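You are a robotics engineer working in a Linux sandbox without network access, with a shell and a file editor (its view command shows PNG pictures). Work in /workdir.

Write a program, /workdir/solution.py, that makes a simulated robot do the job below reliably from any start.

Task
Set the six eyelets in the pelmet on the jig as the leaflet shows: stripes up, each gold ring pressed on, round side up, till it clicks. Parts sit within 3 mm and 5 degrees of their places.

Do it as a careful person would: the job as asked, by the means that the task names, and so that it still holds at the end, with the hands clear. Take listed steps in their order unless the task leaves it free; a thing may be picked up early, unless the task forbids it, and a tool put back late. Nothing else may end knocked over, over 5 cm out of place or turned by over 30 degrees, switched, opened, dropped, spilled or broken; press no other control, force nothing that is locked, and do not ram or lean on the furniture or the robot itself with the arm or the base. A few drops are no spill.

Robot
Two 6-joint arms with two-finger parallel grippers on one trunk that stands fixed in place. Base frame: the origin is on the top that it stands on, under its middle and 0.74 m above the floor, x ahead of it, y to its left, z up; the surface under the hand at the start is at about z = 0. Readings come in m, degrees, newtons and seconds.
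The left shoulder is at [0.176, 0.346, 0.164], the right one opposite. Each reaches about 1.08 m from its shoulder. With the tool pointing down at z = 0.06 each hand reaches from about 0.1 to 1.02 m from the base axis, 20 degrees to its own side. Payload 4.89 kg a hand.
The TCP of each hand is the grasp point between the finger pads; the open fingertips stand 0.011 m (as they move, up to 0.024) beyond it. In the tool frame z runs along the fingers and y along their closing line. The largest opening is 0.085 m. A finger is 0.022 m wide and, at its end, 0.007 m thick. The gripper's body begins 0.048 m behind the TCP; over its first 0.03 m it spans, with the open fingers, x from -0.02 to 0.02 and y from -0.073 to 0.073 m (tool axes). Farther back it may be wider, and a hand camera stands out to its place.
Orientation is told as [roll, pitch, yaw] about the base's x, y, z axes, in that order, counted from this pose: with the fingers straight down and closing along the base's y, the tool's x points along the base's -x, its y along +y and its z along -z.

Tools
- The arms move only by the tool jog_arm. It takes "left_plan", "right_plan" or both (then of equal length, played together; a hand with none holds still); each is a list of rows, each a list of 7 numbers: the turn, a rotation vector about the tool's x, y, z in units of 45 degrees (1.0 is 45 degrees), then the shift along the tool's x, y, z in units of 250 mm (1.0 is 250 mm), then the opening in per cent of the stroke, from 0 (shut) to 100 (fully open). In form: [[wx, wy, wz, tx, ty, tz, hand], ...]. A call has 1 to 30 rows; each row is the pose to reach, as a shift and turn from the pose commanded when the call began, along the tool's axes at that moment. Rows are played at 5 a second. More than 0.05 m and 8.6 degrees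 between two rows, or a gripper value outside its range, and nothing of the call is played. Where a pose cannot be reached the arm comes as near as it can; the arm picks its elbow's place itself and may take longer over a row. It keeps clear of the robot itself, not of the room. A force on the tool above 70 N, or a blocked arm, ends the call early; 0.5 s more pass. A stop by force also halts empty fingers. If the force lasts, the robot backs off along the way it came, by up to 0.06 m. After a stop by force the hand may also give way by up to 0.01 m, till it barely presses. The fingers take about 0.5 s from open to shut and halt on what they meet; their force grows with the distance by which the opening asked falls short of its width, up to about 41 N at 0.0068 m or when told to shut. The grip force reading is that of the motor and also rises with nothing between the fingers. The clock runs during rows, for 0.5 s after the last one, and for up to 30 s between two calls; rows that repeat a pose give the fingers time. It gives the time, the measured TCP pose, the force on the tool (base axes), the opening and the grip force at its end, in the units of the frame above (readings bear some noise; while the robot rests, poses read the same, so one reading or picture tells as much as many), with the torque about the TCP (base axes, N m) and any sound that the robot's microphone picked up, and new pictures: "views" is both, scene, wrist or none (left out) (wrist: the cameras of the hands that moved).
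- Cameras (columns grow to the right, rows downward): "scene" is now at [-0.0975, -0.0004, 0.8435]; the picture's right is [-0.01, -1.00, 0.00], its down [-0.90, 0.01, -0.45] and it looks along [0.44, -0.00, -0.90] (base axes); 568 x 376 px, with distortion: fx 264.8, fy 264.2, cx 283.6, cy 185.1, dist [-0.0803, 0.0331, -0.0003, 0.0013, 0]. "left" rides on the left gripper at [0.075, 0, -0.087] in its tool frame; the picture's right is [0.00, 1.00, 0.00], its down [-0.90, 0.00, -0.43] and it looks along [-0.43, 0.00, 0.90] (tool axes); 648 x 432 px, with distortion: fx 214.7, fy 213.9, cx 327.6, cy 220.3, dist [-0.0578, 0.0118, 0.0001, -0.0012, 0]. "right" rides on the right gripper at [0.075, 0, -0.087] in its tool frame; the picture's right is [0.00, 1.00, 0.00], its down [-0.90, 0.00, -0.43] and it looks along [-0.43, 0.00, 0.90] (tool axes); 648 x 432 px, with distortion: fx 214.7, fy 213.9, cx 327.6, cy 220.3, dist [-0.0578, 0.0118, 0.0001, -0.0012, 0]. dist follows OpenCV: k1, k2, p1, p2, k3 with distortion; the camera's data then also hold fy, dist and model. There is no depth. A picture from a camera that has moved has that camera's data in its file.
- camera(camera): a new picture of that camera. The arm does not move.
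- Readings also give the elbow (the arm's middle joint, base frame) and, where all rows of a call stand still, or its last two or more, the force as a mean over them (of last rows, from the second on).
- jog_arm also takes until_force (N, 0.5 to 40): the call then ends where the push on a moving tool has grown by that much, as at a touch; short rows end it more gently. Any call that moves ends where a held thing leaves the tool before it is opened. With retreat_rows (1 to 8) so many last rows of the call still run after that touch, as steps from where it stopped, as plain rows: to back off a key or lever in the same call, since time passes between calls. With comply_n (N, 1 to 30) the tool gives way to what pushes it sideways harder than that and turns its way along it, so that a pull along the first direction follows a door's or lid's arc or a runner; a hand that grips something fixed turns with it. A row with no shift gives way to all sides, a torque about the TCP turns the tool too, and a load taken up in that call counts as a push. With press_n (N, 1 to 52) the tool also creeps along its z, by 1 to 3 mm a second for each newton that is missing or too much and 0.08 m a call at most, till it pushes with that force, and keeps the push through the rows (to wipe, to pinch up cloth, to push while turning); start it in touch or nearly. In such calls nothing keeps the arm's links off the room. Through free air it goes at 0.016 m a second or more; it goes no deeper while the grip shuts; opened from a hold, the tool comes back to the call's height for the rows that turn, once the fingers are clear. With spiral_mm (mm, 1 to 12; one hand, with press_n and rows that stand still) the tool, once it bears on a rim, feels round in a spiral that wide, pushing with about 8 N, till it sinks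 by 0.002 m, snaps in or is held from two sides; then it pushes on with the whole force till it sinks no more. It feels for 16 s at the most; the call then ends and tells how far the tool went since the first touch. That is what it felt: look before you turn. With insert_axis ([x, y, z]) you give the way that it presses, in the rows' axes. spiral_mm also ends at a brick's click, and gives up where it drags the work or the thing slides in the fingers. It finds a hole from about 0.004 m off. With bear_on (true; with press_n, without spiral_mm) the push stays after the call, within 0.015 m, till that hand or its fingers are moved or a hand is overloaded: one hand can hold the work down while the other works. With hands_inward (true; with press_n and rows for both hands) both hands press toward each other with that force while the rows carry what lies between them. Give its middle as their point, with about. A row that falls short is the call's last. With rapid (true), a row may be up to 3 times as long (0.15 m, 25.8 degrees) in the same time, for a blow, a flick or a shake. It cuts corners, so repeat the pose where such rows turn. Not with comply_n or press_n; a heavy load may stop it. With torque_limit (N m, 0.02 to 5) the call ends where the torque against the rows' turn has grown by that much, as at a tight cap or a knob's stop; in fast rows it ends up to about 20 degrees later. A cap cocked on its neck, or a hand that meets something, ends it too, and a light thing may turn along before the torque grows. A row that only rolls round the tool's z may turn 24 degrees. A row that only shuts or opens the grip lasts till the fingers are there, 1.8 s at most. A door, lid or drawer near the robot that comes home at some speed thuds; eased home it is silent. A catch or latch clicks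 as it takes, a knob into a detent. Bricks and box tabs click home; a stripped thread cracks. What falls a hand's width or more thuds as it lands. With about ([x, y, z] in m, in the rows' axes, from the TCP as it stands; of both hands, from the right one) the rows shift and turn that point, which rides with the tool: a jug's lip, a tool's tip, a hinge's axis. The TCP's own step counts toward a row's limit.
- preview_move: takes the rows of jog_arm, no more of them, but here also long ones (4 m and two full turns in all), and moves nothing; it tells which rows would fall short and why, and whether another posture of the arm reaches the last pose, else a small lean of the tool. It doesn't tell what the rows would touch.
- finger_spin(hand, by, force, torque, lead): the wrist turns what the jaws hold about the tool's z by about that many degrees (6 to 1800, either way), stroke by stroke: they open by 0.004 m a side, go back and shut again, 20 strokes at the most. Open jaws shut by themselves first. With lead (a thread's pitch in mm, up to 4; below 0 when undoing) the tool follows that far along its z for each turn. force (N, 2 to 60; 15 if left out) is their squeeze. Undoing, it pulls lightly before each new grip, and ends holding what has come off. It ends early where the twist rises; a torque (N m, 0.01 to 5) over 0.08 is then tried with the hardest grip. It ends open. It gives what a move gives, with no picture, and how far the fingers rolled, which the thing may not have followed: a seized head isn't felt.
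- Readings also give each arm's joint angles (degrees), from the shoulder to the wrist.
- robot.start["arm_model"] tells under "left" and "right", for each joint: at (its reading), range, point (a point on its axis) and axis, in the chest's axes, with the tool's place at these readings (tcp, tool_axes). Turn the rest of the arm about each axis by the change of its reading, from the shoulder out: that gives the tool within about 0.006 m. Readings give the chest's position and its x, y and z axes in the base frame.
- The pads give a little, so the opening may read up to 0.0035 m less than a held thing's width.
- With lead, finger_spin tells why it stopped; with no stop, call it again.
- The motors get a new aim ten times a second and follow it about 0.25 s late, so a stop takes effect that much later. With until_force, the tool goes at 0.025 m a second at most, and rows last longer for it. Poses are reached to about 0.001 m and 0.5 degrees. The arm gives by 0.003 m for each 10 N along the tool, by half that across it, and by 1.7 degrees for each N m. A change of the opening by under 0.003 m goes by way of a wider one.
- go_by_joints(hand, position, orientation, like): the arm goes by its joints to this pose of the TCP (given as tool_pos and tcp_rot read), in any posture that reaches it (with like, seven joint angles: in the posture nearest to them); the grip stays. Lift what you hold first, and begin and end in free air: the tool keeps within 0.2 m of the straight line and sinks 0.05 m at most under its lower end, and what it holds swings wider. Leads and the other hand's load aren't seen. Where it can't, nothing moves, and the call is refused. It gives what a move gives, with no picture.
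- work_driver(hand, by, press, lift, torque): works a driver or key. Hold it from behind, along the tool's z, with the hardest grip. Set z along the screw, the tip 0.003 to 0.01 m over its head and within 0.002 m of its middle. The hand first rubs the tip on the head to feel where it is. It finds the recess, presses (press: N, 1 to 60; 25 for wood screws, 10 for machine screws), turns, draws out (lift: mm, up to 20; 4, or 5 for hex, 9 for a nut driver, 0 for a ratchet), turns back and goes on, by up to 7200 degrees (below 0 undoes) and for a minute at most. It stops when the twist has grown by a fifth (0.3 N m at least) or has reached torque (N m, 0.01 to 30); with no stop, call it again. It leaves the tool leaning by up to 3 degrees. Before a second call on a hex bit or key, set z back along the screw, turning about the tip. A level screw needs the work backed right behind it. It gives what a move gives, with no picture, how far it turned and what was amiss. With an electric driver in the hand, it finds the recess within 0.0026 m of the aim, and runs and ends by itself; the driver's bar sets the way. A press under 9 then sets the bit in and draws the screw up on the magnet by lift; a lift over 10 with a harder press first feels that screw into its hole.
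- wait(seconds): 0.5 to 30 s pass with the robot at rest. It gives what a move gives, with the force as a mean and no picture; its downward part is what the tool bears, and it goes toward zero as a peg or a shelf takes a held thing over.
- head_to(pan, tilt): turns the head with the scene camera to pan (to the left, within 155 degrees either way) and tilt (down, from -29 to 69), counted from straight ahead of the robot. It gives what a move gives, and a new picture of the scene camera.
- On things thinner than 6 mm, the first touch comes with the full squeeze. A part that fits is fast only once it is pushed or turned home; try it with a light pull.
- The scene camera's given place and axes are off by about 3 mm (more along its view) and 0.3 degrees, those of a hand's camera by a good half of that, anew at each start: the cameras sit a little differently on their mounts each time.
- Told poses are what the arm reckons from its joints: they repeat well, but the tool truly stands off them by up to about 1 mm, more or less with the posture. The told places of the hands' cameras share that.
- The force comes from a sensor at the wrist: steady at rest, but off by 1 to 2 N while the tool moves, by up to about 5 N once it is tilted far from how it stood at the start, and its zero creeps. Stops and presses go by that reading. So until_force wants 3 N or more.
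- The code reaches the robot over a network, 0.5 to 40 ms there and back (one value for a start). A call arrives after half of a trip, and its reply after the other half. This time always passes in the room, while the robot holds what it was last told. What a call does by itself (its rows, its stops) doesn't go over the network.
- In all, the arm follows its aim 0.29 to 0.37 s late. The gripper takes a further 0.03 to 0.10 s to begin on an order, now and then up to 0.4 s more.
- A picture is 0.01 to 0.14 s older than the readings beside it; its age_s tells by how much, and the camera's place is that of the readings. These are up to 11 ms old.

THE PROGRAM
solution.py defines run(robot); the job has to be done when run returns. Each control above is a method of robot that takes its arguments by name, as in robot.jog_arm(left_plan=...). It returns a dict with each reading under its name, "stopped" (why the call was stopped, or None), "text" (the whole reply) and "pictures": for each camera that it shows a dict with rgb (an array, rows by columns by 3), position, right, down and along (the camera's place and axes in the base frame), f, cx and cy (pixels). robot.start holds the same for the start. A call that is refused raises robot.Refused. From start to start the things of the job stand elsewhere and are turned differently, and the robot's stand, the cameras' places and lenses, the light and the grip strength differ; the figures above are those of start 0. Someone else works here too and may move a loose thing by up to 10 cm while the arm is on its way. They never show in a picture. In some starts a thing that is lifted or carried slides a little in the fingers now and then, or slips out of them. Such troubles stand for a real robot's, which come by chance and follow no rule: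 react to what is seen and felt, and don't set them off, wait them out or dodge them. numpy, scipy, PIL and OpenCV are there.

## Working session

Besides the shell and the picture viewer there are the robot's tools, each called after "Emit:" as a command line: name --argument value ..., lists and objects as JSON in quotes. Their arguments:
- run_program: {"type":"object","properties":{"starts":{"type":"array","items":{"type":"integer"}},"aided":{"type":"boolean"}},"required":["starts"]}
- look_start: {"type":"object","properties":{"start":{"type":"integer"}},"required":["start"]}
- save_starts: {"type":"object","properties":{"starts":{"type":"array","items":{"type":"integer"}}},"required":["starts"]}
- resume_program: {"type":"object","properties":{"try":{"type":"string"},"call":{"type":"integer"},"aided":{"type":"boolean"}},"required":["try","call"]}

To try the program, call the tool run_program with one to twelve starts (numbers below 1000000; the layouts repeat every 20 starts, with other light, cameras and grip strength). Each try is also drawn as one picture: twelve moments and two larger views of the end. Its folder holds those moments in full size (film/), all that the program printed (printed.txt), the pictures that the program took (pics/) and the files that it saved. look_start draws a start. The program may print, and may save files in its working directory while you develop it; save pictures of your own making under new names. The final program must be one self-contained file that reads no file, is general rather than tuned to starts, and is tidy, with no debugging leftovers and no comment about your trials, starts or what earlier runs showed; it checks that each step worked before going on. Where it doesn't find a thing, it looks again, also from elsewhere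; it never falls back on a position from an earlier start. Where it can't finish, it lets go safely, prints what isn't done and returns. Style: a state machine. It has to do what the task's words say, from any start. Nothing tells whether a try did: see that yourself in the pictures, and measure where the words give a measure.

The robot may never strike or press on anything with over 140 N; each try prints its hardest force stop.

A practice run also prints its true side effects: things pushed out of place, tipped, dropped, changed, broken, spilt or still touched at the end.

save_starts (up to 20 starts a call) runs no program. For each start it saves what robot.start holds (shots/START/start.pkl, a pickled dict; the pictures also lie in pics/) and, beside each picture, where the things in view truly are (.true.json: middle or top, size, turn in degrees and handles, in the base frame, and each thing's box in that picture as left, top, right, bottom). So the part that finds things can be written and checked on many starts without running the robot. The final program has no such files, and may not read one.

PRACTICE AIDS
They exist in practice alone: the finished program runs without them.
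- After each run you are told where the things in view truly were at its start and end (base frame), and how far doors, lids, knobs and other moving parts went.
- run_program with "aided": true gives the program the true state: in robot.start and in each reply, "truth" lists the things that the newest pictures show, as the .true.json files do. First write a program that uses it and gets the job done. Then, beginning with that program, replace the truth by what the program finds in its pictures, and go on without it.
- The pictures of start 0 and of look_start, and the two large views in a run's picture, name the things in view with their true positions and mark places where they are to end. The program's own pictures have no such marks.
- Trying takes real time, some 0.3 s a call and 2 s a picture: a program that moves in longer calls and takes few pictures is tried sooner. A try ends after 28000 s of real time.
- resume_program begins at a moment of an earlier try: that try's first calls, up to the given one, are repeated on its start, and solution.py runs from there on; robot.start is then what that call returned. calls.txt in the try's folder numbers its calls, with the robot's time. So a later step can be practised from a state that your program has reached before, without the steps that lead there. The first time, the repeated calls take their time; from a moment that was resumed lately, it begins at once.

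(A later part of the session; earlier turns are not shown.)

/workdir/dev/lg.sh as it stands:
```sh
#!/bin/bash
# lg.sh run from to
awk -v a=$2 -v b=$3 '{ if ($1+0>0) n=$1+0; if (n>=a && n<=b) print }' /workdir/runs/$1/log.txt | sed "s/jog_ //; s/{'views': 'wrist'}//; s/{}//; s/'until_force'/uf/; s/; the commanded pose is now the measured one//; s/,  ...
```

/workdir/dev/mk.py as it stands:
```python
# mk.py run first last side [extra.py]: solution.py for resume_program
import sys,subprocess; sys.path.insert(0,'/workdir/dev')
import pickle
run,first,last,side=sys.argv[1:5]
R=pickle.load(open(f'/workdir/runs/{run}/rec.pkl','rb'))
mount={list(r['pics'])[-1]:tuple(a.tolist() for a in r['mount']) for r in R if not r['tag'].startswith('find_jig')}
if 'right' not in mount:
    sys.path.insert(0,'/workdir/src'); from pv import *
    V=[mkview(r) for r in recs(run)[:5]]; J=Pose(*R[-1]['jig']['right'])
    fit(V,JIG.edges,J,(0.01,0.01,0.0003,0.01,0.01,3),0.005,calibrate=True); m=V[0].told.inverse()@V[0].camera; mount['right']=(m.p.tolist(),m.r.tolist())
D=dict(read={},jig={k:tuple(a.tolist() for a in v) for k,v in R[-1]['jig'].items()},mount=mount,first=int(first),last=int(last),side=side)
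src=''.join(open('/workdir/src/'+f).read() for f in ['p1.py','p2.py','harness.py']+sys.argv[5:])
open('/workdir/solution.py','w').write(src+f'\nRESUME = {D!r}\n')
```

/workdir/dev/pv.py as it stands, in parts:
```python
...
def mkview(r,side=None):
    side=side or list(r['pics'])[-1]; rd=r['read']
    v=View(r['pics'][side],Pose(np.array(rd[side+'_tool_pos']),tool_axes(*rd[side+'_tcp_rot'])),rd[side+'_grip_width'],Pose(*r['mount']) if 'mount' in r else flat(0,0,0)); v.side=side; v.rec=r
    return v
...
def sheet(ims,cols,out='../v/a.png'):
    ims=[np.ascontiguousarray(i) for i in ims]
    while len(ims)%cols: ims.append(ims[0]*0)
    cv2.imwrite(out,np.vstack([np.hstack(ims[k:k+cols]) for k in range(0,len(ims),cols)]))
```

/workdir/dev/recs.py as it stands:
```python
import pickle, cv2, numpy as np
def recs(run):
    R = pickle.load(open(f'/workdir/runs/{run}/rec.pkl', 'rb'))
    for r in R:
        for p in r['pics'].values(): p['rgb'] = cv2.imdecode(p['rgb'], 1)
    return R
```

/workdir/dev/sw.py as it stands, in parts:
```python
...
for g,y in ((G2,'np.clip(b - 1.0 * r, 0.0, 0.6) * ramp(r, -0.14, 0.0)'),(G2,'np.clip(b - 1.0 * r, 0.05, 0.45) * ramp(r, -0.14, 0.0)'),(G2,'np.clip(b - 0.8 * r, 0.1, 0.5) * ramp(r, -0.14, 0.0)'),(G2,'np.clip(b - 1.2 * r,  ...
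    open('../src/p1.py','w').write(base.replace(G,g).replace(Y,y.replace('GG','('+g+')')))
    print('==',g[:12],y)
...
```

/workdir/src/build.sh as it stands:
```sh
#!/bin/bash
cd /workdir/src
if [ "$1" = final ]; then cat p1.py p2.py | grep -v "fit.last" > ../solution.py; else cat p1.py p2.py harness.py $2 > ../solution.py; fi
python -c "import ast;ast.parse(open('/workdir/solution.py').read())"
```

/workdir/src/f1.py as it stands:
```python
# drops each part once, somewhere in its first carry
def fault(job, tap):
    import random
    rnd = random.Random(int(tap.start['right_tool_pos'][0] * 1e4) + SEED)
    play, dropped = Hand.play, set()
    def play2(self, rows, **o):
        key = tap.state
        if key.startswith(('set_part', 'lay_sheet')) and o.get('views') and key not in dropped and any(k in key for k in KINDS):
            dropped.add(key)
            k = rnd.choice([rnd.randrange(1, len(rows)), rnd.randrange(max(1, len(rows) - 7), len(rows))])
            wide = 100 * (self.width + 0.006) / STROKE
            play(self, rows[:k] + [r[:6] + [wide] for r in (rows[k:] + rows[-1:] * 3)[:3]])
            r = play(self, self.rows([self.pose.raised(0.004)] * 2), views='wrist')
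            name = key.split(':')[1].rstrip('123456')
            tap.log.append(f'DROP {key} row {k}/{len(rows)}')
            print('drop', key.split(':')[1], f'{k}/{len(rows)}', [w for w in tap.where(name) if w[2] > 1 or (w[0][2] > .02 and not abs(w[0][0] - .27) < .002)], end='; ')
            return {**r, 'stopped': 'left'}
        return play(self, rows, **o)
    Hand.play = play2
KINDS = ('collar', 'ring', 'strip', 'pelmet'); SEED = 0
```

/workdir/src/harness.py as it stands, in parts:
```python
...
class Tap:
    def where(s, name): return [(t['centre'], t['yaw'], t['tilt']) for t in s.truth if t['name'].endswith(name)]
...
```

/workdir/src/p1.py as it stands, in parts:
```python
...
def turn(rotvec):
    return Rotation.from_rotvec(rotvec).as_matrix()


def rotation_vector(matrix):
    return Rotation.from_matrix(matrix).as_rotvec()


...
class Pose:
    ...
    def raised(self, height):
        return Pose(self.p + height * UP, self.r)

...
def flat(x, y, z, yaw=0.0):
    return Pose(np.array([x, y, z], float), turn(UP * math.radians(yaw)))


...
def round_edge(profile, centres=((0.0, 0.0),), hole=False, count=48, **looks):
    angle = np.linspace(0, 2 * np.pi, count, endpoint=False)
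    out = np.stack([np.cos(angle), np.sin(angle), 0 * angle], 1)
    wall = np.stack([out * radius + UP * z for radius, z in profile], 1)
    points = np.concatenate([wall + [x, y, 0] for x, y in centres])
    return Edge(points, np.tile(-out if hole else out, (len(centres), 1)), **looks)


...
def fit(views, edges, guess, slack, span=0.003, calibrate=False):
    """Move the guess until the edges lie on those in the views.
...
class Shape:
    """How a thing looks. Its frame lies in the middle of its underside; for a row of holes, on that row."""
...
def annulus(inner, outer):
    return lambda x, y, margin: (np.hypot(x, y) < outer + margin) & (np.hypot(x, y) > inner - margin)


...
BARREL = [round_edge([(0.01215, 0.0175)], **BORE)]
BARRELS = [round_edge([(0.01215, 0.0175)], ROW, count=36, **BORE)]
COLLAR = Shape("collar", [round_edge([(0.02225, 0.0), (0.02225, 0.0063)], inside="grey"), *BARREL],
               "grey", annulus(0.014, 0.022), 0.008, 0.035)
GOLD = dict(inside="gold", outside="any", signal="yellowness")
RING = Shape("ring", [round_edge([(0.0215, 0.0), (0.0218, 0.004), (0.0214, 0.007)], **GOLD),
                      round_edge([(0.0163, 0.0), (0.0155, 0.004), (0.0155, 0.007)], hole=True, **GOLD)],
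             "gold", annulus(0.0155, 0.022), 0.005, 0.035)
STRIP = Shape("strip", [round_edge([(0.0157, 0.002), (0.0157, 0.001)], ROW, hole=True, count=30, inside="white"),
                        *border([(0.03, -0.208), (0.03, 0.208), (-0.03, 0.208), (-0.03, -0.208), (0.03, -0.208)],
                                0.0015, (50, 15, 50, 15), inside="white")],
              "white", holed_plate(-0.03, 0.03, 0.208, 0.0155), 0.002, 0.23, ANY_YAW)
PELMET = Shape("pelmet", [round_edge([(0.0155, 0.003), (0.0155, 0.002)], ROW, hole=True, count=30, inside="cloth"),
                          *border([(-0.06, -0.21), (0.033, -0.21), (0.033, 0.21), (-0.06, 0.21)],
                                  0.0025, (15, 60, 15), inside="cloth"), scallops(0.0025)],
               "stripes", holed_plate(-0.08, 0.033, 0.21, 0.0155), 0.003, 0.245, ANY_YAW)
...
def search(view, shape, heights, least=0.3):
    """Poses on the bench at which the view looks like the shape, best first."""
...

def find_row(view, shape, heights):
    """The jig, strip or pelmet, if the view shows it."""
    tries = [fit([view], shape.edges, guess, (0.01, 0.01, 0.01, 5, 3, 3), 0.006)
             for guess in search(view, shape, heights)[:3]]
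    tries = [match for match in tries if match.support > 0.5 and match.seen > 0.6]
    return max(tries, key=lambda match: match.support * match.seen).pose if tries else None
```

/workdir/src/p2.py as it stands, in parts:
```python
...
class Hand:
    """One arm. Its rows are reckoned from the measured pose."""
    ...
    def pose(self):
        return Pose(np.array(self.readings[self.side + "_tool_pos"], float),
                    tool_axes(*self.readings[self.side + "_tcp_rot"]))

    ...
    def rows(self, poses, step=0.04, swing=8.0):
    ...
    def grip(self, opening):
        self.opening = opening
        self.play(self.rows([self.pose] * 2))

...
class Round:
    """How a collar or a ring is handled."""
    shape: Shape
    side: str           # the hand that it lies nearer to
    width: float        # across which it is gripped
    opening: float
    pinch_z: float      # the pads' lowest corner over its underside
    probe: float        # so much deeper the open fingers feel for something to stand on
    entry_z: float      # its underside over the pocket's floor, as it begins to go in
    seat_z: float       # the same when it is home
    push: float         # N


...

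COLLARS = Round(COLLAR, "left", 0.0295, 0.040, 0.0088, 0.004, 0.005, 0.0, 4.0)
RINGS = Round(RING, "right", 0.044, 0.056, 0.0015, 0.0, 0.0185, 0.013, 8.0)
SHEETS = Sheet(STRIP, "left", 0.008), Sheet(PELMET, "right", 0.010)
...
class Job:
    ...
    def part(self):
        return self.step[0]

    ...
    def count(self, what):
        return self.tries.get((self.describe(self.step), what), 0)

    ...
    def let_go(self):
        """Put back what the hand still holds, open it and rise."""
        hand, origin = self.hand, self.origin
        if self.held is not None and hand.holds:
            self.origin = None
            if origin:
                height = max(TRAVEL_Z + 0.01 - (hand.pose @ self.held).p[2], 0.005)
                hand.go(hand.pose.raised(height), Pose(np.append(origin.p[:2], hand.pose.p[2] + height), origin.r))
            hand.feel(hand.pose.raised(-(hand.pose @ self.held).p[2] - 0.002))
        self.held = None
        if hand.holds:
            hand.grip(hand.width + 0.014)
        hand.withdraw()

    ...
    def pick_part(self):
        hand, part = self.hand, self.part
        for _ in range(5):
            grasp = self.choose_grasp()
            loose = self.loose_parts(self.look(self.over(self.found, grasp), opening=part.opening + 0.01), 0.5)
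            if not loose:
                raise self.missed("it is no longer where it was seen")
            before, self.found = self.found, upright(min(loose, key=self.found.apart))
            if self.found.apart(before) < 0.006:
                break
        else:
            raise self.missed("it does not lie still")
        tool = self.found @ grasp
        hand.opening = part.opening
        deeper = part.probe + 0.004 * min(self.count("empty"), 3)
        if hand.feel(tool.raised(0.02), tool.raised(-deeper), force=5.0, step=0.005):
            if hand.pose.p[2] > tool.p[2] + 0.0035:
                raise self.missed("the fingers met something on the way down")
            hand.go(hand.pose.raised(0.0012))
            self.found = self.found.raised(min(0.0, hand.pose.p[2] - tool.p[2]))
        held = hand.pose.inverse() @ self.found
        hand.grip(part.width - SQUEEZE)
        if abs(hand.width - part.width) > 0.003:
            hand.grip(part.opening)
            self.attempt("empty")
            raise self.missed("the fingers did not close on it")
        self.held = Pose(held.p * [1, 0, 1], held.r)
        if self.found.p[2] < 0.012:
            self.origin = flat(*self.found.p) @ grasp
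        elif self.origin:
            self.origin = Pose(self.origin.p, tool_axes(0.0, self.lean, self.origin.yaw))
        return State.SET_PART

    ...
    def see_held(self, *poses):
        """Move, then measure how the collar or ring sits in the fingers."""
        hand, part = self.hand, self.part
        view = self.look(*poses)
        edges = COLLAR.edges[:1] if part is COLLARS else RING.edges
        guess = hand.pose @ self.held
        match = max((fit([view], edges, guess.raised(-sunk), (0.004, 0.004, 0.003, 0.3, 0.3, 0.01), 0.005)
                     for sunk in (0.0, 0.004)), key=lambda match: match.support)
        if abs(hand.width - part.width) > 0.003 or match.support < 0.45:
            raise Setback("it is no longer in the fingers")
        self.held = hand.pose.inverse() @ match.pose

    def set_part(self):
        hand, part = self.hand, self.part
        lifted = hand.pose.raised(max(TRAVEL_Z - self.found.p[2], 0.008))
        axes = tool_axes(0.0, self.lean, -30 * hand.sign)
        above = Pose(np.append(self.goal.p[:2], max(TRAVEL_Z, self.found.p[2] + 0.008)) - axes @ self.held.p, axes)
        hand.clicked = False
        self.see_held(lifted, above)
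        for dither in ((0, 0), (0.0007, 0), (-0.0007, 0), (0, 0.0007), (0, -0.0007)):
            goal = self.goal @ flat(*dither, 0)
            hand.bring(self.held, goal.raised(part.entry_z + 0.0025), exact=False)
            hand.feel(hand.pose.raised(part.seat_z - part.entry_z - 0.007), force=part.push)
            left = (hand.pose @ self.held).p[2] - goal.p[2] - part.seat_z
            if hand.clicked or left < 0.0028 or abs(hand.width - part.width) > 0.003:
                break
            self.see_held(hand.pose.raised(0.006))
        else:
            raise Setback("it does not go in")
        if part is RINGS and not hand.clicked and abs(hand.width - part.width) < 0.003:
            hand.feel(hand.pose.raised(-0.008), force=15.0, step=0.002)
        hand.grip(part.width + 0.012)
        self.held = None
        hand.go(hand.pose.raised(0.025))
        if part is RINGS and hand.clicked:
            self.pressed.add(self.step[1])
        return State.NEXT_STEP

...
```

```bash
cd /workdir && python - <<'EOF'
s=open('src/p1.py').read()
def rep(a,b):
    global s
    assert s.count(a)==1,(s.count(a),a)
    s=s.replace(a,b)
rep('''COLLAR = Shape("collar", [round_edge([(0.02225, 0.0), (0.02225, 0.0063)], inside="grey"), *BARREL],
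               "grey", annulus(0.014, 0.022), 0.008, 0.035)
''','''FLANGE_WALL = [(0.02225, 0.0), (0.02225, 0.0063)]
FLANGE = [round_edge(FLANGE_WALL, inside="grey", outside="any")]
COLLAR = Shape("collar", [round_edge(FLANGE_WALL, inside="grey"), *BARREL], "grey", annulus(0.014, 0.022), 0.008, 0.035)
''')
open('src/p1.py','w').write(s)
s=open('src/p2.py').read()
rep('''    probe: float        # so much deeper the open fingers feel for something to stand on
''','')
rep('''    shape: Shape
    side: str           # the hand that it lies nearer to
''','''    shape: Shape
    outline: list       # the edges by which it is measured in the fingers
    side: str           # the hand that it lies nearer to
''')
rep('''Round(COLLAR, "left", 0.0295, 0.040, 0.0088, 0.004, 0.005''','''Round(COLLAR, FLANGE, "left", 0.0295, 0.044, 0.0078, 0.005''')
rep('''Round(RING, "right", 0.044, 0.056, 0.0015, 0.0, 0.0185''','''Round(RING, RING.edges, "right", 0.044, 0.056, 0.0015, 0.0185''')
rep("deeper = part.probe + 0.004 * min(","deeper = 0.004 * min(")
rep("opening=part.opening + 0.01), 0.5)","opening=part.opening + 0.008), 0.5)")
rep('''        hand.grip(part.width + 0.012)
''','''        hand.grip(part.opening)
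''')
rep('''        edges = COLLAR.edges[:1] if part is COLLARS else RING.edges
''','')
rep('''fit([view], edges, guess.raised(-sunk), (0.004, 0.004, 0.003, 0.3, 0.3, 0.01), 0.005)
                     for sunk in (0.0, 0.004))''','''fit([view], part.outline, guess.raised(-sunk), (0.004, 0.004, 0.003, 0.3, 0.3, 0.01), 0.005)
                     for sunk in (0.0, 0.004, 0.008))''')
open('src/p2.py','w').write(s)
EOF
src/build.sh dev; cat > dev/chk.py <<'EOF'
# chk.py prefix: one line per run from printed.txt and the last truth seen of each thing
import sys,glob,pickle,numpy as np
for d in sorted(glob.glob(f'/workdir/runs/{sys.argv[1]}*'),key=lambda d:int(d.split('start')[-1])):
    print(d.split('/')[-1],' | '.join(l[:90] for l in open(d+'/printed.txt').read().strip().split('\n')))
EOF
ls runs/023_start20; dev/lg.sh 022_start20 150 180 | grep -v prev | cut -c1-170
```

```text
calls.txt
film
film.png
log.txt
pics
printed.txt
rec.pkl
solution.py
150 t258.9 pick_sheet:pelmet  r [0.4375,-0.2144,0.0839] [-0.1,-0.2,-0.2] w0.054 F[-0.2,0.9,0.5] g0.1  PIC62
151 t260.4 pick_sheet:pelmet  r [0.4363,-0.214,0.0588] [-0.1,-0.1,-0.2] w0.054 F[-0.3,0.9,0.3] g0.1 
152 t261.2 pick_sheet:pelmet  r [0.4374,-0.2144,0.0581] [-0.1,-0.1,0.3] w0.054 F[0.3,0.8,-0.1] g0.0 
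153 t262.1 pick_sheet:pelmet  r [0.4374,-0.2145,0.0552] [-0.1,-0.2,0.3] w0.054 F[0.2,0.8,0.9] g0.1 
154 t263.5 pick_sheet:pelmet {uf: 4.0} r [0.4374,-0.2146,0.0439] [-0.1,-0.1,0.3] w0.054 F[-0.2,0.4,0.4] g0.0 
155 t265.0 pick_sheet:pelmet  r [0.4374,-0.2146,0.0439] [-0.1,-0.2,0.3] w0.038 F[0.1,0.5,0.3] g7.4 
156 t266.8 lay_sheet:pelmet  r [0.4264,-0.0579,0.0722] [-0.4,0.3,0.3] w0.0388 F[-0.5,0.3,0.0] g0.1 ['stopped in row 7 (right hand): the held thing left the tool'] PIC63
SETBACK the right hand was stopped: stopped in row 7 (right hand): the held thing left the tool
157 t268.5 recover:pelmet  r [0.4363,-0.216,0.0781] [0.0,-0.3,-0.2] w0.0356 F[-0.4,1.0,0.1] g0.1 
158 t271.5 recover:pelmet {uf: 4.0} r [0.4367,-0.2163,0.0497] [-0.2,-0.2,-0.2] w0.0356 F[0.2,0.2,1.3] g0.0 
   FEEL recover:pelmet [ 166.1 -226.7   -0.6] held [ 0.2  0.2 19.7] click False
160 t272.7 recover:pelmet  r [0.4367,-0.2165,0.1103] [-0.2,-0.3,-0.2] w0.0356 F[0.0,0.2,0.0] g0.0 
161 t275.4 check_sheet:pelmet  r [0.2694,0.0097,0.1046] [0.0,0.1,0.3] w0.0548 F[-0.1,0.9,0.1] g0.0  PIC64
162 t278.8 find_sheet:pelmet  r [0.3901,-0.2499,0.15] [0.0,0.2,0.3] w0.0548 F[-0.6,0.9,0.4] g0.1  PIC65
163 t281.3 pick_sheet:pelmet  r [0.4387,-0.1908,0.0831] [0.0,0.0,5.0] w0.0548 F[-0.2,0.7,0.1] g0.1  PIC66
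164 t282.8 pick_sheet:pelmet  r [0.4379,-0.1918,0.0602] [0.0,0.0,5.5] w0.0548 F[-0.3,0.5,0.8] g0.1 
165 t283.6 pick_sheet:pelmet  r [0.4383,-0.1908,0.0571] [0.0,-0.1,5.5] w0.0548 F[0.2,0.3,0.3] g0.1 
166 t284.5 pick_sheet:pelmet  r [0.4382,-0.1908,0.0563] [0.0,-0.1,5.5] w0.0548 F[0.1,0.5,0.4] g0.1 
167 t286.4 pick_sheet:pelmet {uf: 4.0} r [0.4381,-0.1908,0.0438] [0.0,-0.1,5.5] w0.0548 F[0.2,1.0,0.5] g0.0 
SETBACK something is in the way of the fingers
169 t287.6 recover:pelmet  r [0.4379,-0.1907,0.1104] [0.0,-0.2,5.5] w0.0548 F[-0.4,0.6,0.1] g0.1 
170 t290.1 check_sheet:pelmet  r [0.2712,0.0107,0.1042] [0.2,0.0,0.0] w0.0548 F[-0.1,0.7,-0.2] g0.1  PIC67
171 t293.4 find_sheet:pelmet  r [0.3888,-0.25,0.1513] [-0.3,0.0,0.0] w0.0548 F[-0.2,0.8,0.2] g0.0  PIC68
172 t296.0 pick_sheet:pelmet  r [0.4445,-0.2611,0.0823] [0.1,-0.4,5.2] w0.0548 F[-0.4,0.6,0.6] g0.1  PIC69
173 t297.5 pick_sheet:pelmet  r [0.4449,-0.2608,0.0598] [-0.1,0.3,5.2] w0.0548 F[-0.1,0.7,0.9] g0.1 
174 t298.3 pick_sheet:pelmet  r [0.4451,-0.2611,0.0567] [-0.1,0.2,5.2] w0.0548 F[-0.2,0.2,0.6] g0.1 
175 t299.2 pick_sheet:pelmet  r [0.4451,-0.2609,0.0557] [0.3,-0.1,5.7] w0.0548 F[-0.1,1.0,-0.1] g0.1 
176 t300.8 pick_sheet:pelmet {uf: 4.0} r [0.4445,-0.2608,0.0431] [0.3,-0.1,5.7] w0.0548 F[-0.4,0.5,0.5] g0.0 
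177 t302.1 pick_sheet:pelmet  r [0.4445,-0.2608,0.0431] [0.3,-0.1,5.6] w0.0384 F[0.2,0.7,0.5] g6.7 
178 t305.3 lay_sheet:pelmet  r [0.2714,-0.0595,0.0702] [0.2,-0.2,0.2] w0.038 F[0.4,0.4,-0.4] g7.2  PIC70
179 t306.2 lay_sheet:pelmet  r [0.2718,-0.0598,0.0686] [1.8,3.1,0.3] w0.038 F[-0.5,0.4,-0.5] g6.8 
180 t307.1 lay_sheet:pelmet  r [0.2713,-0.0609,0.0666] [1.8,3.1,0.3] w0.038 F[-0.1,0.3,-0.4] g7.6 
```

```bash
cd /workdir && python - <<'EOF'
s=open('src/p2.py').read()
def rep(a,b):
    global s
    assert s.count(a)==1,(s.count(a),a)
    s=s.replace(a,b)
rep('''        hand, origin = self.hand, self.origin
        if self.held is not None and hand.holds:
''','''        hand, origin = self.hand, self.origin
        hand.grip(hand.opening)
        if self.held is not None and hand.holds:
''')
open('src/p2.py','w').write(s)
EOF
cat > src/f2.py <<'EOF'
# drops a sheet at given x on its way across
def fault(job, tap):
    play = Hand.play
    todo = {k: list(v) for k, v in DROPS.items()}
    def play2(self, rows, **o):
        key = tap.state
        name = key.split(':')[1]
        if key.startswith('lay_sheet') and o.get('views') and todo.get(name) and len(rows) > 4:
            x = todo[name].pop(0); start = self.pose
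            poses = [start @ Pose(np.array(r[3:6]) * .25, turn(np.array(r[:3]) * math.pi / 4)) for r in rows]
            end = poses[-1]; stop = Pose(np.array([x, end.p[1], end.p[2]]), end.r)
            keep = [p for p in poses if p.p[0] > x + .01 and abs(p.p[1] - end.p[1]) < .002][:1]
            play(self, self.rows([start.raised(end.p[2] - start.p[2])] + keep + [stop]))
            op = self.opening; self.opening = self.width + .008; play(self, self.rows([self.pose] * 3)); play(self, self.rows([self.pose.raised(.01)])); self.opening = op
            r = play(self, self.rows([self.pose.raised(0.004)] * 2), views='wrist')
            tap.log.append(f'DROP {key} {x}')
            print('drop', name, x, tap.where(name), end='; ')
            return {**r, 'stopped': 'left'}
        return play(self, rows, **o)
    Hand.play = play2
DROPS = {'strip': [0.36, 0.345, 0.33], 'pelmet': []}
EOF
grep -m1 -B1 "check_sheet:strip" runs/023_start20/log.txt | cut -c1-60; grep -m1 -B2 "check_sheet:pelmet" runs/023_start20/log.txt | cut -c1-100; python dev/mk.py 023_start20 7 8 left f2.py
```

```text
102 t179.0 check_row:checkofthecollars jog_ {'views': 'wrist
103 t180.9 check_sheet:strip jog_ {'views': 'wrist'} l [0.27
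118 t203.4 lay_sheet:strip jog_ {} l [0.2706, 0.0104, 0.0898] [0.1, 0.4, -0.6] w0.054 F[0.4, 1.4, -0
119 t204.7 check_sheet:strip jog_ {'views': 'wrist'} l [0.2706, 0.0104, 0.1046] [-0.2, 0.0, -0.1] w0
120 t207.8 check_sheet:pelmet jog_ {} l [0.3997, 0.4002, 0.2208] [-0.1, 0.0, -0.2] w0.054 F[0.3, 0.6
```

Emit:
resume_program --try "023_start20" --call 102 --aided true

```text
start 20: the program ran to its end; ended at 418 s after 141 calls; force stops 0; side effects: none; picture: runs/024_start20/film.png
truly, at the start (base frame, m): buckram strip middle [0.414, 0.277, 0.025], turned -90.0 degrees; striped pelmet middle [0.409, -0.215, 0.026], turned -90.0 degrees; eyelet collar middle [0.197, 0.446, 0.014], turned -89.0 degrees; eyelet collar middle [0.198, 0.373, 0.014], turned -89.0 degrees; eyelet collar middle [0.2, 0.3, 0.014], turned -89.0 degrees; eyelet collar middle [0.269, 0.447, 0.014], turned -89.0 degrees; eyelet collar middle [0.27, 0.374, 0.014], turned -89.0 degrees; eyelet collar middle [0.272, 0.301, 0.014], turned -89.0 degrees; eyelet ring middle [0.204, -0.306, 0.009], turned -91.0 degrees; eyelet ring middle [0.203, -0.379, 0.009], turned -91.0 degrees; eyelet ring middle [0.203, -0.452, 0.009], turned -91.0 degrees; eyelet ring middle [0.276, -0.306, 0.009], turned -91.0 degrees; eyelet ring middle [0.275, -0.379, 0.009], turned -91.0 degrees; eyelet ring middle [0.275, -0.452, 0.009], turned -91.0 degrees; leaflet middle [0.595, 0.045, 0.133], turned -92.0 degrees; back ring tray middle [0.234, 0.374, 0.005], turned -89.0 degrees
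truly, at the end (base frame, m): buckram strip middle [0.35, 0.012, 0.025], turned -91.0 degrees; striped pelmet middle [0.408, -0.215, 0.026], turned -91.0 degrees; eyelet collar middle [0.27, 0.185, 0.029], turned -130.0 degrees; eyelet collar middle [0.269, 0.045, 0.029], turned -100.0 degrees; eyelet collar middle [0.27, -0.096, 0.029], turned -78.0 degrees; eyelet collar middle [0.27, 0.115, 0.029], turned -126.0 degrees; eyelet collar middle [0.27, -0.025, 0.029], turned -105.0 degrees; eyelet collar middle [0.27, -0.165, 0.029], turned -88.0 degrees; eyelet ring middle [0.204, -0.306, 0.009], turned -91.0 degrees; eyelet ring middle [0.203, -0.379, 0.009], turned -91.0 degrees; eyelet ring middle [0.203, -0.452, 0.009], turned -91.0 degrees; eyelet ring middle [0.276, -0.306, 0.009], turned -91.0 degrees; eyelet ring middle [0.275, -0.379, 0.009], turned -91.0 degrees; eyelet ring middle [0.275, -0.452, 0.009], turned -91.0 degrees; buckram rest middle [0.414, 0.277, 0.012], turned -90.0 degrees; front ring tray middle [0.239, -0.379, 0.005], turned -91.0 degrees
drop strip 0.36 [([0.359, 0.011, 0.027], -91.0, 3)]; call 12 strip: the left hand was stopped: left
drop strip 0.345 [([0.345, 0.011, 0.033], -90.0, 10)]; call 27 strip: the left hand was stopped: left
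drop strip 0.33 [([0.35, 0.012, 0.025], -91.0, 28)]; call 42 strip: the left hand was stopped: left
call 49 strip: it is no longer where it was seen
call 56 strip: it is no longer where it was seen
call 63 strip: it is no longer where it was seen
call 70 strip: it is no longer where it was seen
call 77 strip: it is no longer where it was seen
call 84 strip: it is no longer where it was seen
call 91 strip: it is no longer where it was seen
call 98 strip: it is no longer where it was seen
call 105 strip: it is no longer where it was seen
call 112 strip: it is no longer where it was seen
call 119 strip: it is no longer where it was seen
call 126 strip: it is no longer where it was seen
call 133 strip: it is no longer where it was seen
Not done: strip
END t 417.8 calls 141 finished False {('strip', 'fetch'): 17, ('strip', 'setback'): 16}
```

```bash
cd /workdir; dev/lg.sh 024_start20 42 50 | cut -c1-130; cd dev; cat > t10.py <<'EOF'
from pv import *
R=recs('024_start20'); ims=[]
for i,r in enumerate(R):
    if 44<=r['n']<=49:
        v=mkview(r); f=find_row(v,STRIP,(0.002,0.024,0.04))
        G=search(v,STRIP,(0.024,),0.1)[:2]
        print(i,r['n'],r['tag'],None if f is None else ((f.p*1e3).round(),round(f.tilt),round(f.yaw)),[(g.p*1e3).round() for g in G],len(search(v,STRIP,(0.024,))))
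        for g in G[:1]:
            for t in (0,-.3,.3,-.55,.55):
                m=fit([v],STRIP.edges,g@Pose(np.zeros(3),turn([0,t,0])),(0.01,0.01,0.01,5,10,3),0.006); m=fit([v],STRIP.edges,m.pose,(0.01,0.01,0.01,5,10,3),0.003); print('    ',t,(m.pose.p*1e3).round(),np.degrees(rotation_vector(m.pose.r)).round(),round(m.support,2),round(m.seen,2))
        ims.append(np.clip(v.rgb[::-1,::-1,::-1],0,255).astype(np.uint8))
sheet(ims[-2:],2)
EOF
python t10.py
```

```text
42 t240.3 lay_sheet:strip  l [0.3304,0.0102,0.0917] [0.0,-0.1,-0.5] w0.0352 F[-0.9,0.8,-0.1] g0.0  PIC11
DROP lay_sheet:strip 0.33
SETBACK the left hand was stopped: left
43 t241.3 recover:strip  l [0.3304,0.0102,0.0917] [0.0,-0.1,-0.5] w0.0352 F[-1.0,0.9,-0.1] g0.1 
44 t241.3 recover:strip prev  l [0.3304,0.0102,0.0917] [0.0,-0.1,-0.5] w0.0352 F[-1.0,0.9,-0.1] g0.1 
45 t242.4 recover:strip  l [0.3301,0.0104,0.1102] [0.0,-0.1,-0.5] w0.0352 F[-0.4,1.1,-0.2] g0.1 
46 t243.8 check_sheet:strip  l [0.2712,0.0102,0.1051] [0.2,0.2,0.0] w0.0544 F[0.1,0.9,-0.5] g0.0  PIC12
47 t247.0 find_sheet:strip  l [0.39,0.2497,0.1489] [-0.2,0.0,-0.1] w0.0544 F[0.4,0.6,-1.1] g0.0  PIC13
48 t250.2 find_sheet:strip  l [0.2996,0.0506,0.1703] [-0.1,-0.1,-0.1] w0.0544 F[-0.2,0.6,-0.6] g0.1  PIC14
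49 t252.8 pick_sheet:strip  l [0.3457,0.0139,0.0829] [-2.4,-13.4,-0.8] w0.0544 F[-1.2,1.6,-0.1] g0.1  PIC15
SETBACK it is no longer where it was seen
50 t254.4 recover:strip  l [0.3458,0.0139,0.083] [-2.4,-13.4,-0.8] w0.0544 F[-1.3,1.4,-0.3] g0.1 
12 46 check_sheet:strip None [array([351.,   6.,  24.]), array([ 351., -126.,   24.])] 1
     0 [354.  12.  25.] [-2. -4. -2.] 0.4 0.65
     -0.3 [350.  12.  23.] [ -3. -28.  -1.] 0.74 0.69
     0.3 [354.  12.  24.] [-2. -4. -2.] 0.41 0.65
     -0.55 [350.  12.  23.] [ -3. -28.  -1.] 0.74 0.69
     0.55 [346.  -2.  27.] [ 3. 23.  4.] 0.08 0.65
13 47 find_sheet:strip None [array([351.,  84.,  24.]), array([351.,  15.,  24.])] 13
     0 [351.  82.  21.] [ -3. -27.  -1.] 0.69 0.82
     -0.3 [351.  82.  21.] [ -3. -27.  -1.] 0.69 0.82
     0.3 [353.  80.  15.] [-3.  0. -1.] 0.38 0.86
     -0.55 [351.  82.  21.] [ -3. -27.  -1.] 0.69 0.82
     0.55 [353.  80.  15.] [-3.  0. -1.] 0.38 0.86
14 48 find_sheet:strip (array([350.,  13.,  25.]), 14, -1) [array([351.,   9.,  24.]), array([351.,  81.,  24.])] 7
     0 [350.  13.  24.] [ -3. -28.  -1.] 0.83 0.93
     -0.3 [350.  13.  24.] [ -3. -28.  -1.] 0.83 0.93
     0.3 [350.  13.  24.] [ -3. -28.  -1.] 0.83 0.93
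     -0.55 [350.  13.  24.] [ -3. -28.  -1.] 0.83 0.93
     0.55 [350.  13.  24.] [ -3. -28.  -1.] 0.83 0.93
15 49 pick_sheet:strip None [array([351.,   9.,  24.]), array([354.,  81.,  24.])] 6
     0 [353.  13.  25.] [ -3. -12.  -1.] 0.42 0.96
     -0.3 [350.  13.  23.] [ -3. -28.  -1.] 0.76 0.98
     0.3 [353.  13.  25.] [ -3. -12.  -1.] 0.41 0.96
     -0.55 [350.  13.  23.] [ -3. -28.  -1.] 0.76 0.98
     0.55 [350.  13.  25.] [-1. 17. -1.] 0.12 0.98
```

View /workdir/v/a.png

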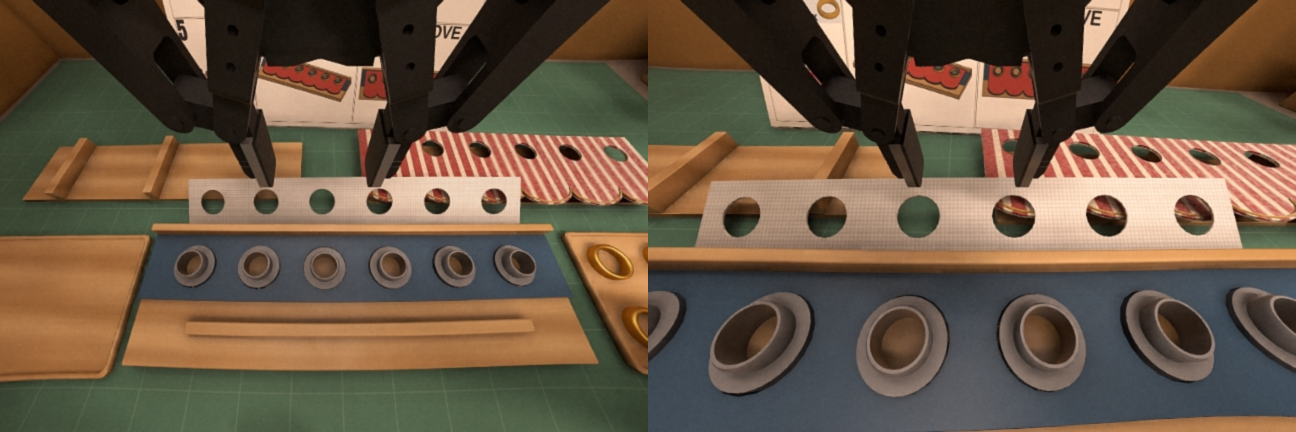

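```bash
cd /workdir && python - <<'EOF'
s=open('src/p1.py').read()
a=s.index('def find_row(')
s=s[:a]+'''def find_row(view, shape, heights):
    """The jig, strip or pelmet, if the view shows it."""
    slack = (0.01, 0.01, 0.01, 5, 6, 3)
    tries = [fit([view], shape.edges, guess @ Pose(np.zeros(3), turn([0, pitch, 0])), slack, 0.006)
             for guess in search(view, shape, heights)[:3] for pitch in (0.0, -0.35, 0.35)]
    tries = [match for match in tries if match.support > 0.5 and match.seen > 0.6]
    if not tries:
        return None
    best = max(tries, key=lambda match: match.support * match.seen - 0.003 * match.pose.tilt)
    return fit([view], shape.edges, best.pose, slack).pose
'''
open('src/p1.py','w').write(s)
EOF
cd dev; cat > ev6.py <<'EOF'
from pv import *
import sys, glob, os, time
from multiprocessing import Pool
cv2.setNumThreads(1)
def one(run):
    out=[]
    for i,r in enumerate(recs(run)):
        tag=r['tag']
        if not tag.startswith(('find_sheet','pick_sheet')) or not r['truth']: continue
        shape=STRIP if 'strip' in tag else PELMET
        T=[t for t in r['truth'] if t['name'].endswith(shape.name)]
        if not T: continue
        t=T[0]; P=flat(*t['centre'],t['yaw']+90)@flat(0.0275 if shape is PELMET else 0,0,-.001)
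        t0=time.time(); f=find_row(mkview(r),shape,(0.002,0.024,0.04) if tag.startswith('find') else (P.p[2],))
        out.append((tag,run,i,None if f is None else np.array([*(f.p-P.p)*1e3,f.yaw-P.yaw,f.tilt-t['tilt']]),t['tilt'],time.time()-t0))
    return out
runs=[os.path.basename(os.path.dirname(f)) for a in sys.argv[1:] for f in sorted(glob.glob(f'/workdir/runs/{a}*/rec.pkl'))]
O=sum(Pool(2).map(one,runs,1),[])
for k in sorted({o[0] for o in O}):
    S=[o for o in O if o[0]==k]; G=[o for o in S if o[3] is not None]; E=np.array([o[3] for o in G])
    print(k,len(S),'missed',[(o[1],o[2]) for o in S if o[3] is None][:4],len(S)-len(G),'mean',E.mean(0),'sd',E.std(0),'max',abs(E).max(0),'t %.2f'%np.mean([o[5] for o in S]))
    print('    ',[(o[1],o[2],o[3].round(1).tolist(),o[4]) for o in G if abs(o[3]).max()>4][:4])
EOF
python ev6.py 016 021 022 024; cd ..; sed -i "s/^DROPS = .*/DROPS = {'strip': [0.33, 0.32, 0.31], 'pelmet': [0.39, 0.35, 0.335, 0.32, 0.30]}/" src/f2.py; python dev/mk.py 023_start20 7 9 left f2.py
```

```text
find_sheet:pelmet 30 missed [] 0 mean [-0.62 -0.12 -0.75  0.01  0.29] sd [0.76 0.8  0.63 0.29 0.21] max [1.76 1.44 3.78 0.6  0.96] t 1.09
     []
find_sheet:strip 63 missed [] 0 mean [-0.4   0.04 -0.1  -0.19  0.03] sd [0.49 0.68 0.33 0.24 0.39] max [1.66 1.36 0.75 0.65 0.8 ] t 0.93
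     []
pick_sheet:pelmet 30 missed [] 0 mean [-0.31 -0.1  -0.76  0.04  0.16] sd [0.72 0.8  0.61 0.29 0.15] max [1.45 1.56 3.83 0.6  0.6 ] t 0.72
     []
pick_sheet:strip 50 missed [] 0 mean [-0.24  0.1  -0.03 -0.14  0.14] sd [0.45 0.79 0.31 0.27 0.14] max [1.54 1.26 0.66 0.66 0.49] t 0.61
     []
```

Emit:
resume_program --try "023_start20" --call 102 --aided true

```text
start 20: the program ran to its end; ended at 565 s after 175 calls; force stops 0; side effects: none; picture: runs/025_start20/film.png
truly, at the start (base frame, m): buckram strip middle [0.414, 0.277, 0.025], turned -90.0 degrees; striped pelmet middle [0.409, -0.215, 0.026], turned -90.0 degrees; eyelet collar middle [0.197, 0.446, 0.014], turned -89.0 degrees; eyelet collar middle [0.198, 0.373, 0.014], turned -89.0 degrees; eyelet collar middle [0.2, 0.3, 0.014], turned -89.0 degrees; eyelet collar middle [0.269, 0.447, 0.014], turned -89.0 degrees; eyelet collar middle [0.27, 0.374, 0.014], turned -89.0 degrees; eyelet collar middle [0.272, 0.301, 0.014], turned -89.0 degrees; eyelet ring middle [0.204, -0.306, 0.009], turned -91.0 degrees; eyelet ring middle [0.203, -0.379, 0.009], turned -91.0 degrees; eyelet ring middle [0.203, -0.452, 0.009], turned -91.0 degrees; eyelet ring middle [0.276, -0.306, 0.009], turned -91.0 degrees; eyelet ring middle [0.275, -0.379, 0.009], turned -91.0 degrees; eyelet ring middle [0.275, -0.452, 0.009], turned -91.0 degrees; leaflet middle [0.595, 0.045, 0.133], turned -92.0 degrees; back ring tray middle [0.234, 0.374, 0.005], turned -89.0 degrees
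truly, at the end (base frame, m): buckram strip middle [0.321, 0.01, 0.028], turned -90.0 degrees; striped pelmet middle [0.41, -0.215, 0.026], turned -90.0 degrees; eyelet collar middle [0.27, 0.185, 0.029], turned -130.0 degrees; eyelet collar middle [0.269, 0.045, 0.029], turned -100.0 degrees; eyelet collar middle [0.27, -0.096, 0.029], turned -78.0 degrees; eyelet collar middle [0.27, 0.115, 0.029], turned -126.0 degrees; eyelet collar middle [0.27, -0.025, 0.029], turned -105.0 degrees; eyelet collar middle [0.27, -0.165, 0.029], turned -88.0 degrees; eyelet ring middle [0.204, -0.306, 0.009], turned -91.0 degrees; eyelet ring middle [0.203, -0.379, 0.009], turned -91.0 degrees; eyelet ring middle [0.203, -0.452, 0.009], turned -91.0 degrees; eyelet ring middle [0.276, -0.306, 0.009], turned -91.0 degrees; eyelet ring middle [0.275, -0.379, 0.009], turned -91.0 degrees; eyelet ring middle [0.275, -0.452, 0.009], turned -91.0 degrees; buckram rest middle [0.414, 0.277, 0.012], turned -90.0 degrees; front ring tray middle [0.239, -0.379, 0.005], turned -91.0 degrees
drop strip 0.33 [([0.329, 0.01, 0.035], -90.0, 14)]; call 12 strip: the left hand was stopped: left
drop strip 0.32 [([0.321, 0.01, 0.028], -90.0, 65)]; call 27 strip: the left hand was stopped: left
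call 37 strip: it is not in sight
call 47 strip: it is not in sight
call 57 strip: it is not in sight
call 67 strip: it is not in sight
call 77 strip: it is not in sight
call 87 strip: it is not in sight
call 97 strip: it is not in sight
call 107 strip: it is not in sight
call 117 strip: it is not in sight
call 127 strip: it is not in sight
call 137 strip: it is not in sight
call 147 strip: it is not in sight
call 157 strip: it is not in sight
call 167 strip: it is not in sight
Not done: strip, pelmet
END t 564.9 calls 175 finished False {('strip', 'fetch'): 17, ('strip', 'setback'): 16}
```

```bash
cd /workdir; sed -i "s/^DROPS = .*/DROPS = {'strip': [0.335, 0.305], 'pelmet': [0.39, 0.355, 0.335, 0.32, 0.30]}/" src/f2.py; python dev/mk.py 023_start20 7 9 left f2.py
```

```text
(no output)
```

Emit:
resume_program --try "023_start20" --call 102 --aided true

```text
start 20: the program ran to its end; ended at 366 s after 123 calls; force stops 0; side effects: none; picture: runs/026_start20/film.png
truly, at the start (base frame, m): buckram strip middle [0.414, 0.277, 0.025], turned -90.0 degrees; striped pelmet middle [0.409, -0.215, 0.026], turned -90.0 degrees; eyelet collar middle [0.197, 0.446, 0.014], turned -89.0 degrees; eyelet collar middle [0.198, 0.373, 0.014], turned -89.0 degrees; eyelet collar middle [0.2, 0.3, 0.014], turned -89.0 degrees; eyelet collar middle [0.269, 0.447, 0.014], turned -89.0 degrees; eyelet collar middle [0.27, 0.374, 0.014], turned -89.0 degrees; eyelet collar middle [0.272, 0.301, 0.014], turned -89.0 degrees; eyelet ring middle [0.204, -0.306, 0.009], turned -91.0 degrees; eyelet ring middle [0.203, -0.379, 0.009], turned -91.0 degrees; eyelet ring middle [0.203, -0.452, 0.009], turned -91.0 degrees; eyelet ring middle [0.276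, -0.306, 0.009], turned -91.0 degrees; eyelet ring middle [0.275, -0.379, 0.009], turned -91.0 degrees; eyelet ring middle [0.275, -0.452, 0.009], turned -91.0 degrees; leaflet middle [0.595, 0.045, 0.133], turned -92.0 degrees; back ring tray middle [0.234, 0.374, 0.005], turned -89.0 degrees
truly, at the end (base frame, m): buckram strip middle [0.269, 0.011, 0.029], turned -90.0 degrees; striped pelmet middle [0.243, 0.01, 0.031], turned -90.0 degrees; eyelet collar middle [0.269, 0.185, 0.029], turned -132.0 degrees; eyelet collar middle [0.269, 0.045, 0.029], turned -102.0 degrees; eyelet collar middle [0.27, -0.095, 0.029], turned -77.0 degrees; eyelet collar middle [0.269, 0.115, 0.029], turned -126.0 degrees; eyelet collar middle [0.27, -0.025, 0.029], turned -104.0 degrees; eyelet collar middle [0.27, -0.165, 0.029], turned -88.0 degrees; eyelet ring middle [0.204, -0.306, 0.009], turned -91.0 degrees; eyelet ring middle [0.203, -0.379, 0.009], turned -91.0 degrees; eyelet ring middle [0.203, -0.452, 0.009], turned -91.0 degrees; eyelet ring middle [0.276, -0.306, 0.009], turned -91.0 degrees; eyelet ring middle [0.275, -0.379, 0.009], turned -91.0 degrees; eyelet ring middle [0.275, -0.452, 0.009], turned -91.0 degrees; buckram rest middle [0.414, 0.277, 0.012], turned -90.0 degrees; front ring tray middle [0.239, -0.379, 0.005], turned -91.0 degrees
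drop strip 0.335 [([0.335, 0.01, 0.035], -90.0, 13)]; call 12 strip: the left hand was stopped: left
drop strip 0.305 [([0.305, 0.011, 0.039], -90.0, 1)]; call 27 strip: the left hand was stopped: left
drop pelmet 0.39 [([0.364, 0.01, 0.033], -90.0, 7)]; call 54 pelmet: the right hand was stopped: left
drop pelmet 0.355 [([0.327, 0.01, 0.037], -90.0, 11)]; call 69 pelmet: the right hand was stopped: left
drop pelmet 0.335 [([0.307, 0.011, 0.04], -90.0, 1)]; call 84 pelmet: the right hand was stopped: left
drop pelmet 0.32 [([0.292, 0.011, 0.04], -90.0, 1)]; call 100 pelmet: the right hand was stopped: left
END t 366.4 calls 123 finished True {('strip', 'fetch'): 4, ('strip', 'setback'): 2, ('pelmet', 'fetch'): 7, ('pelmet', 'setback'): 4}
```

```bash
cd /workdir; src/build.sh dev f1.py
```

```text
(no output)
```

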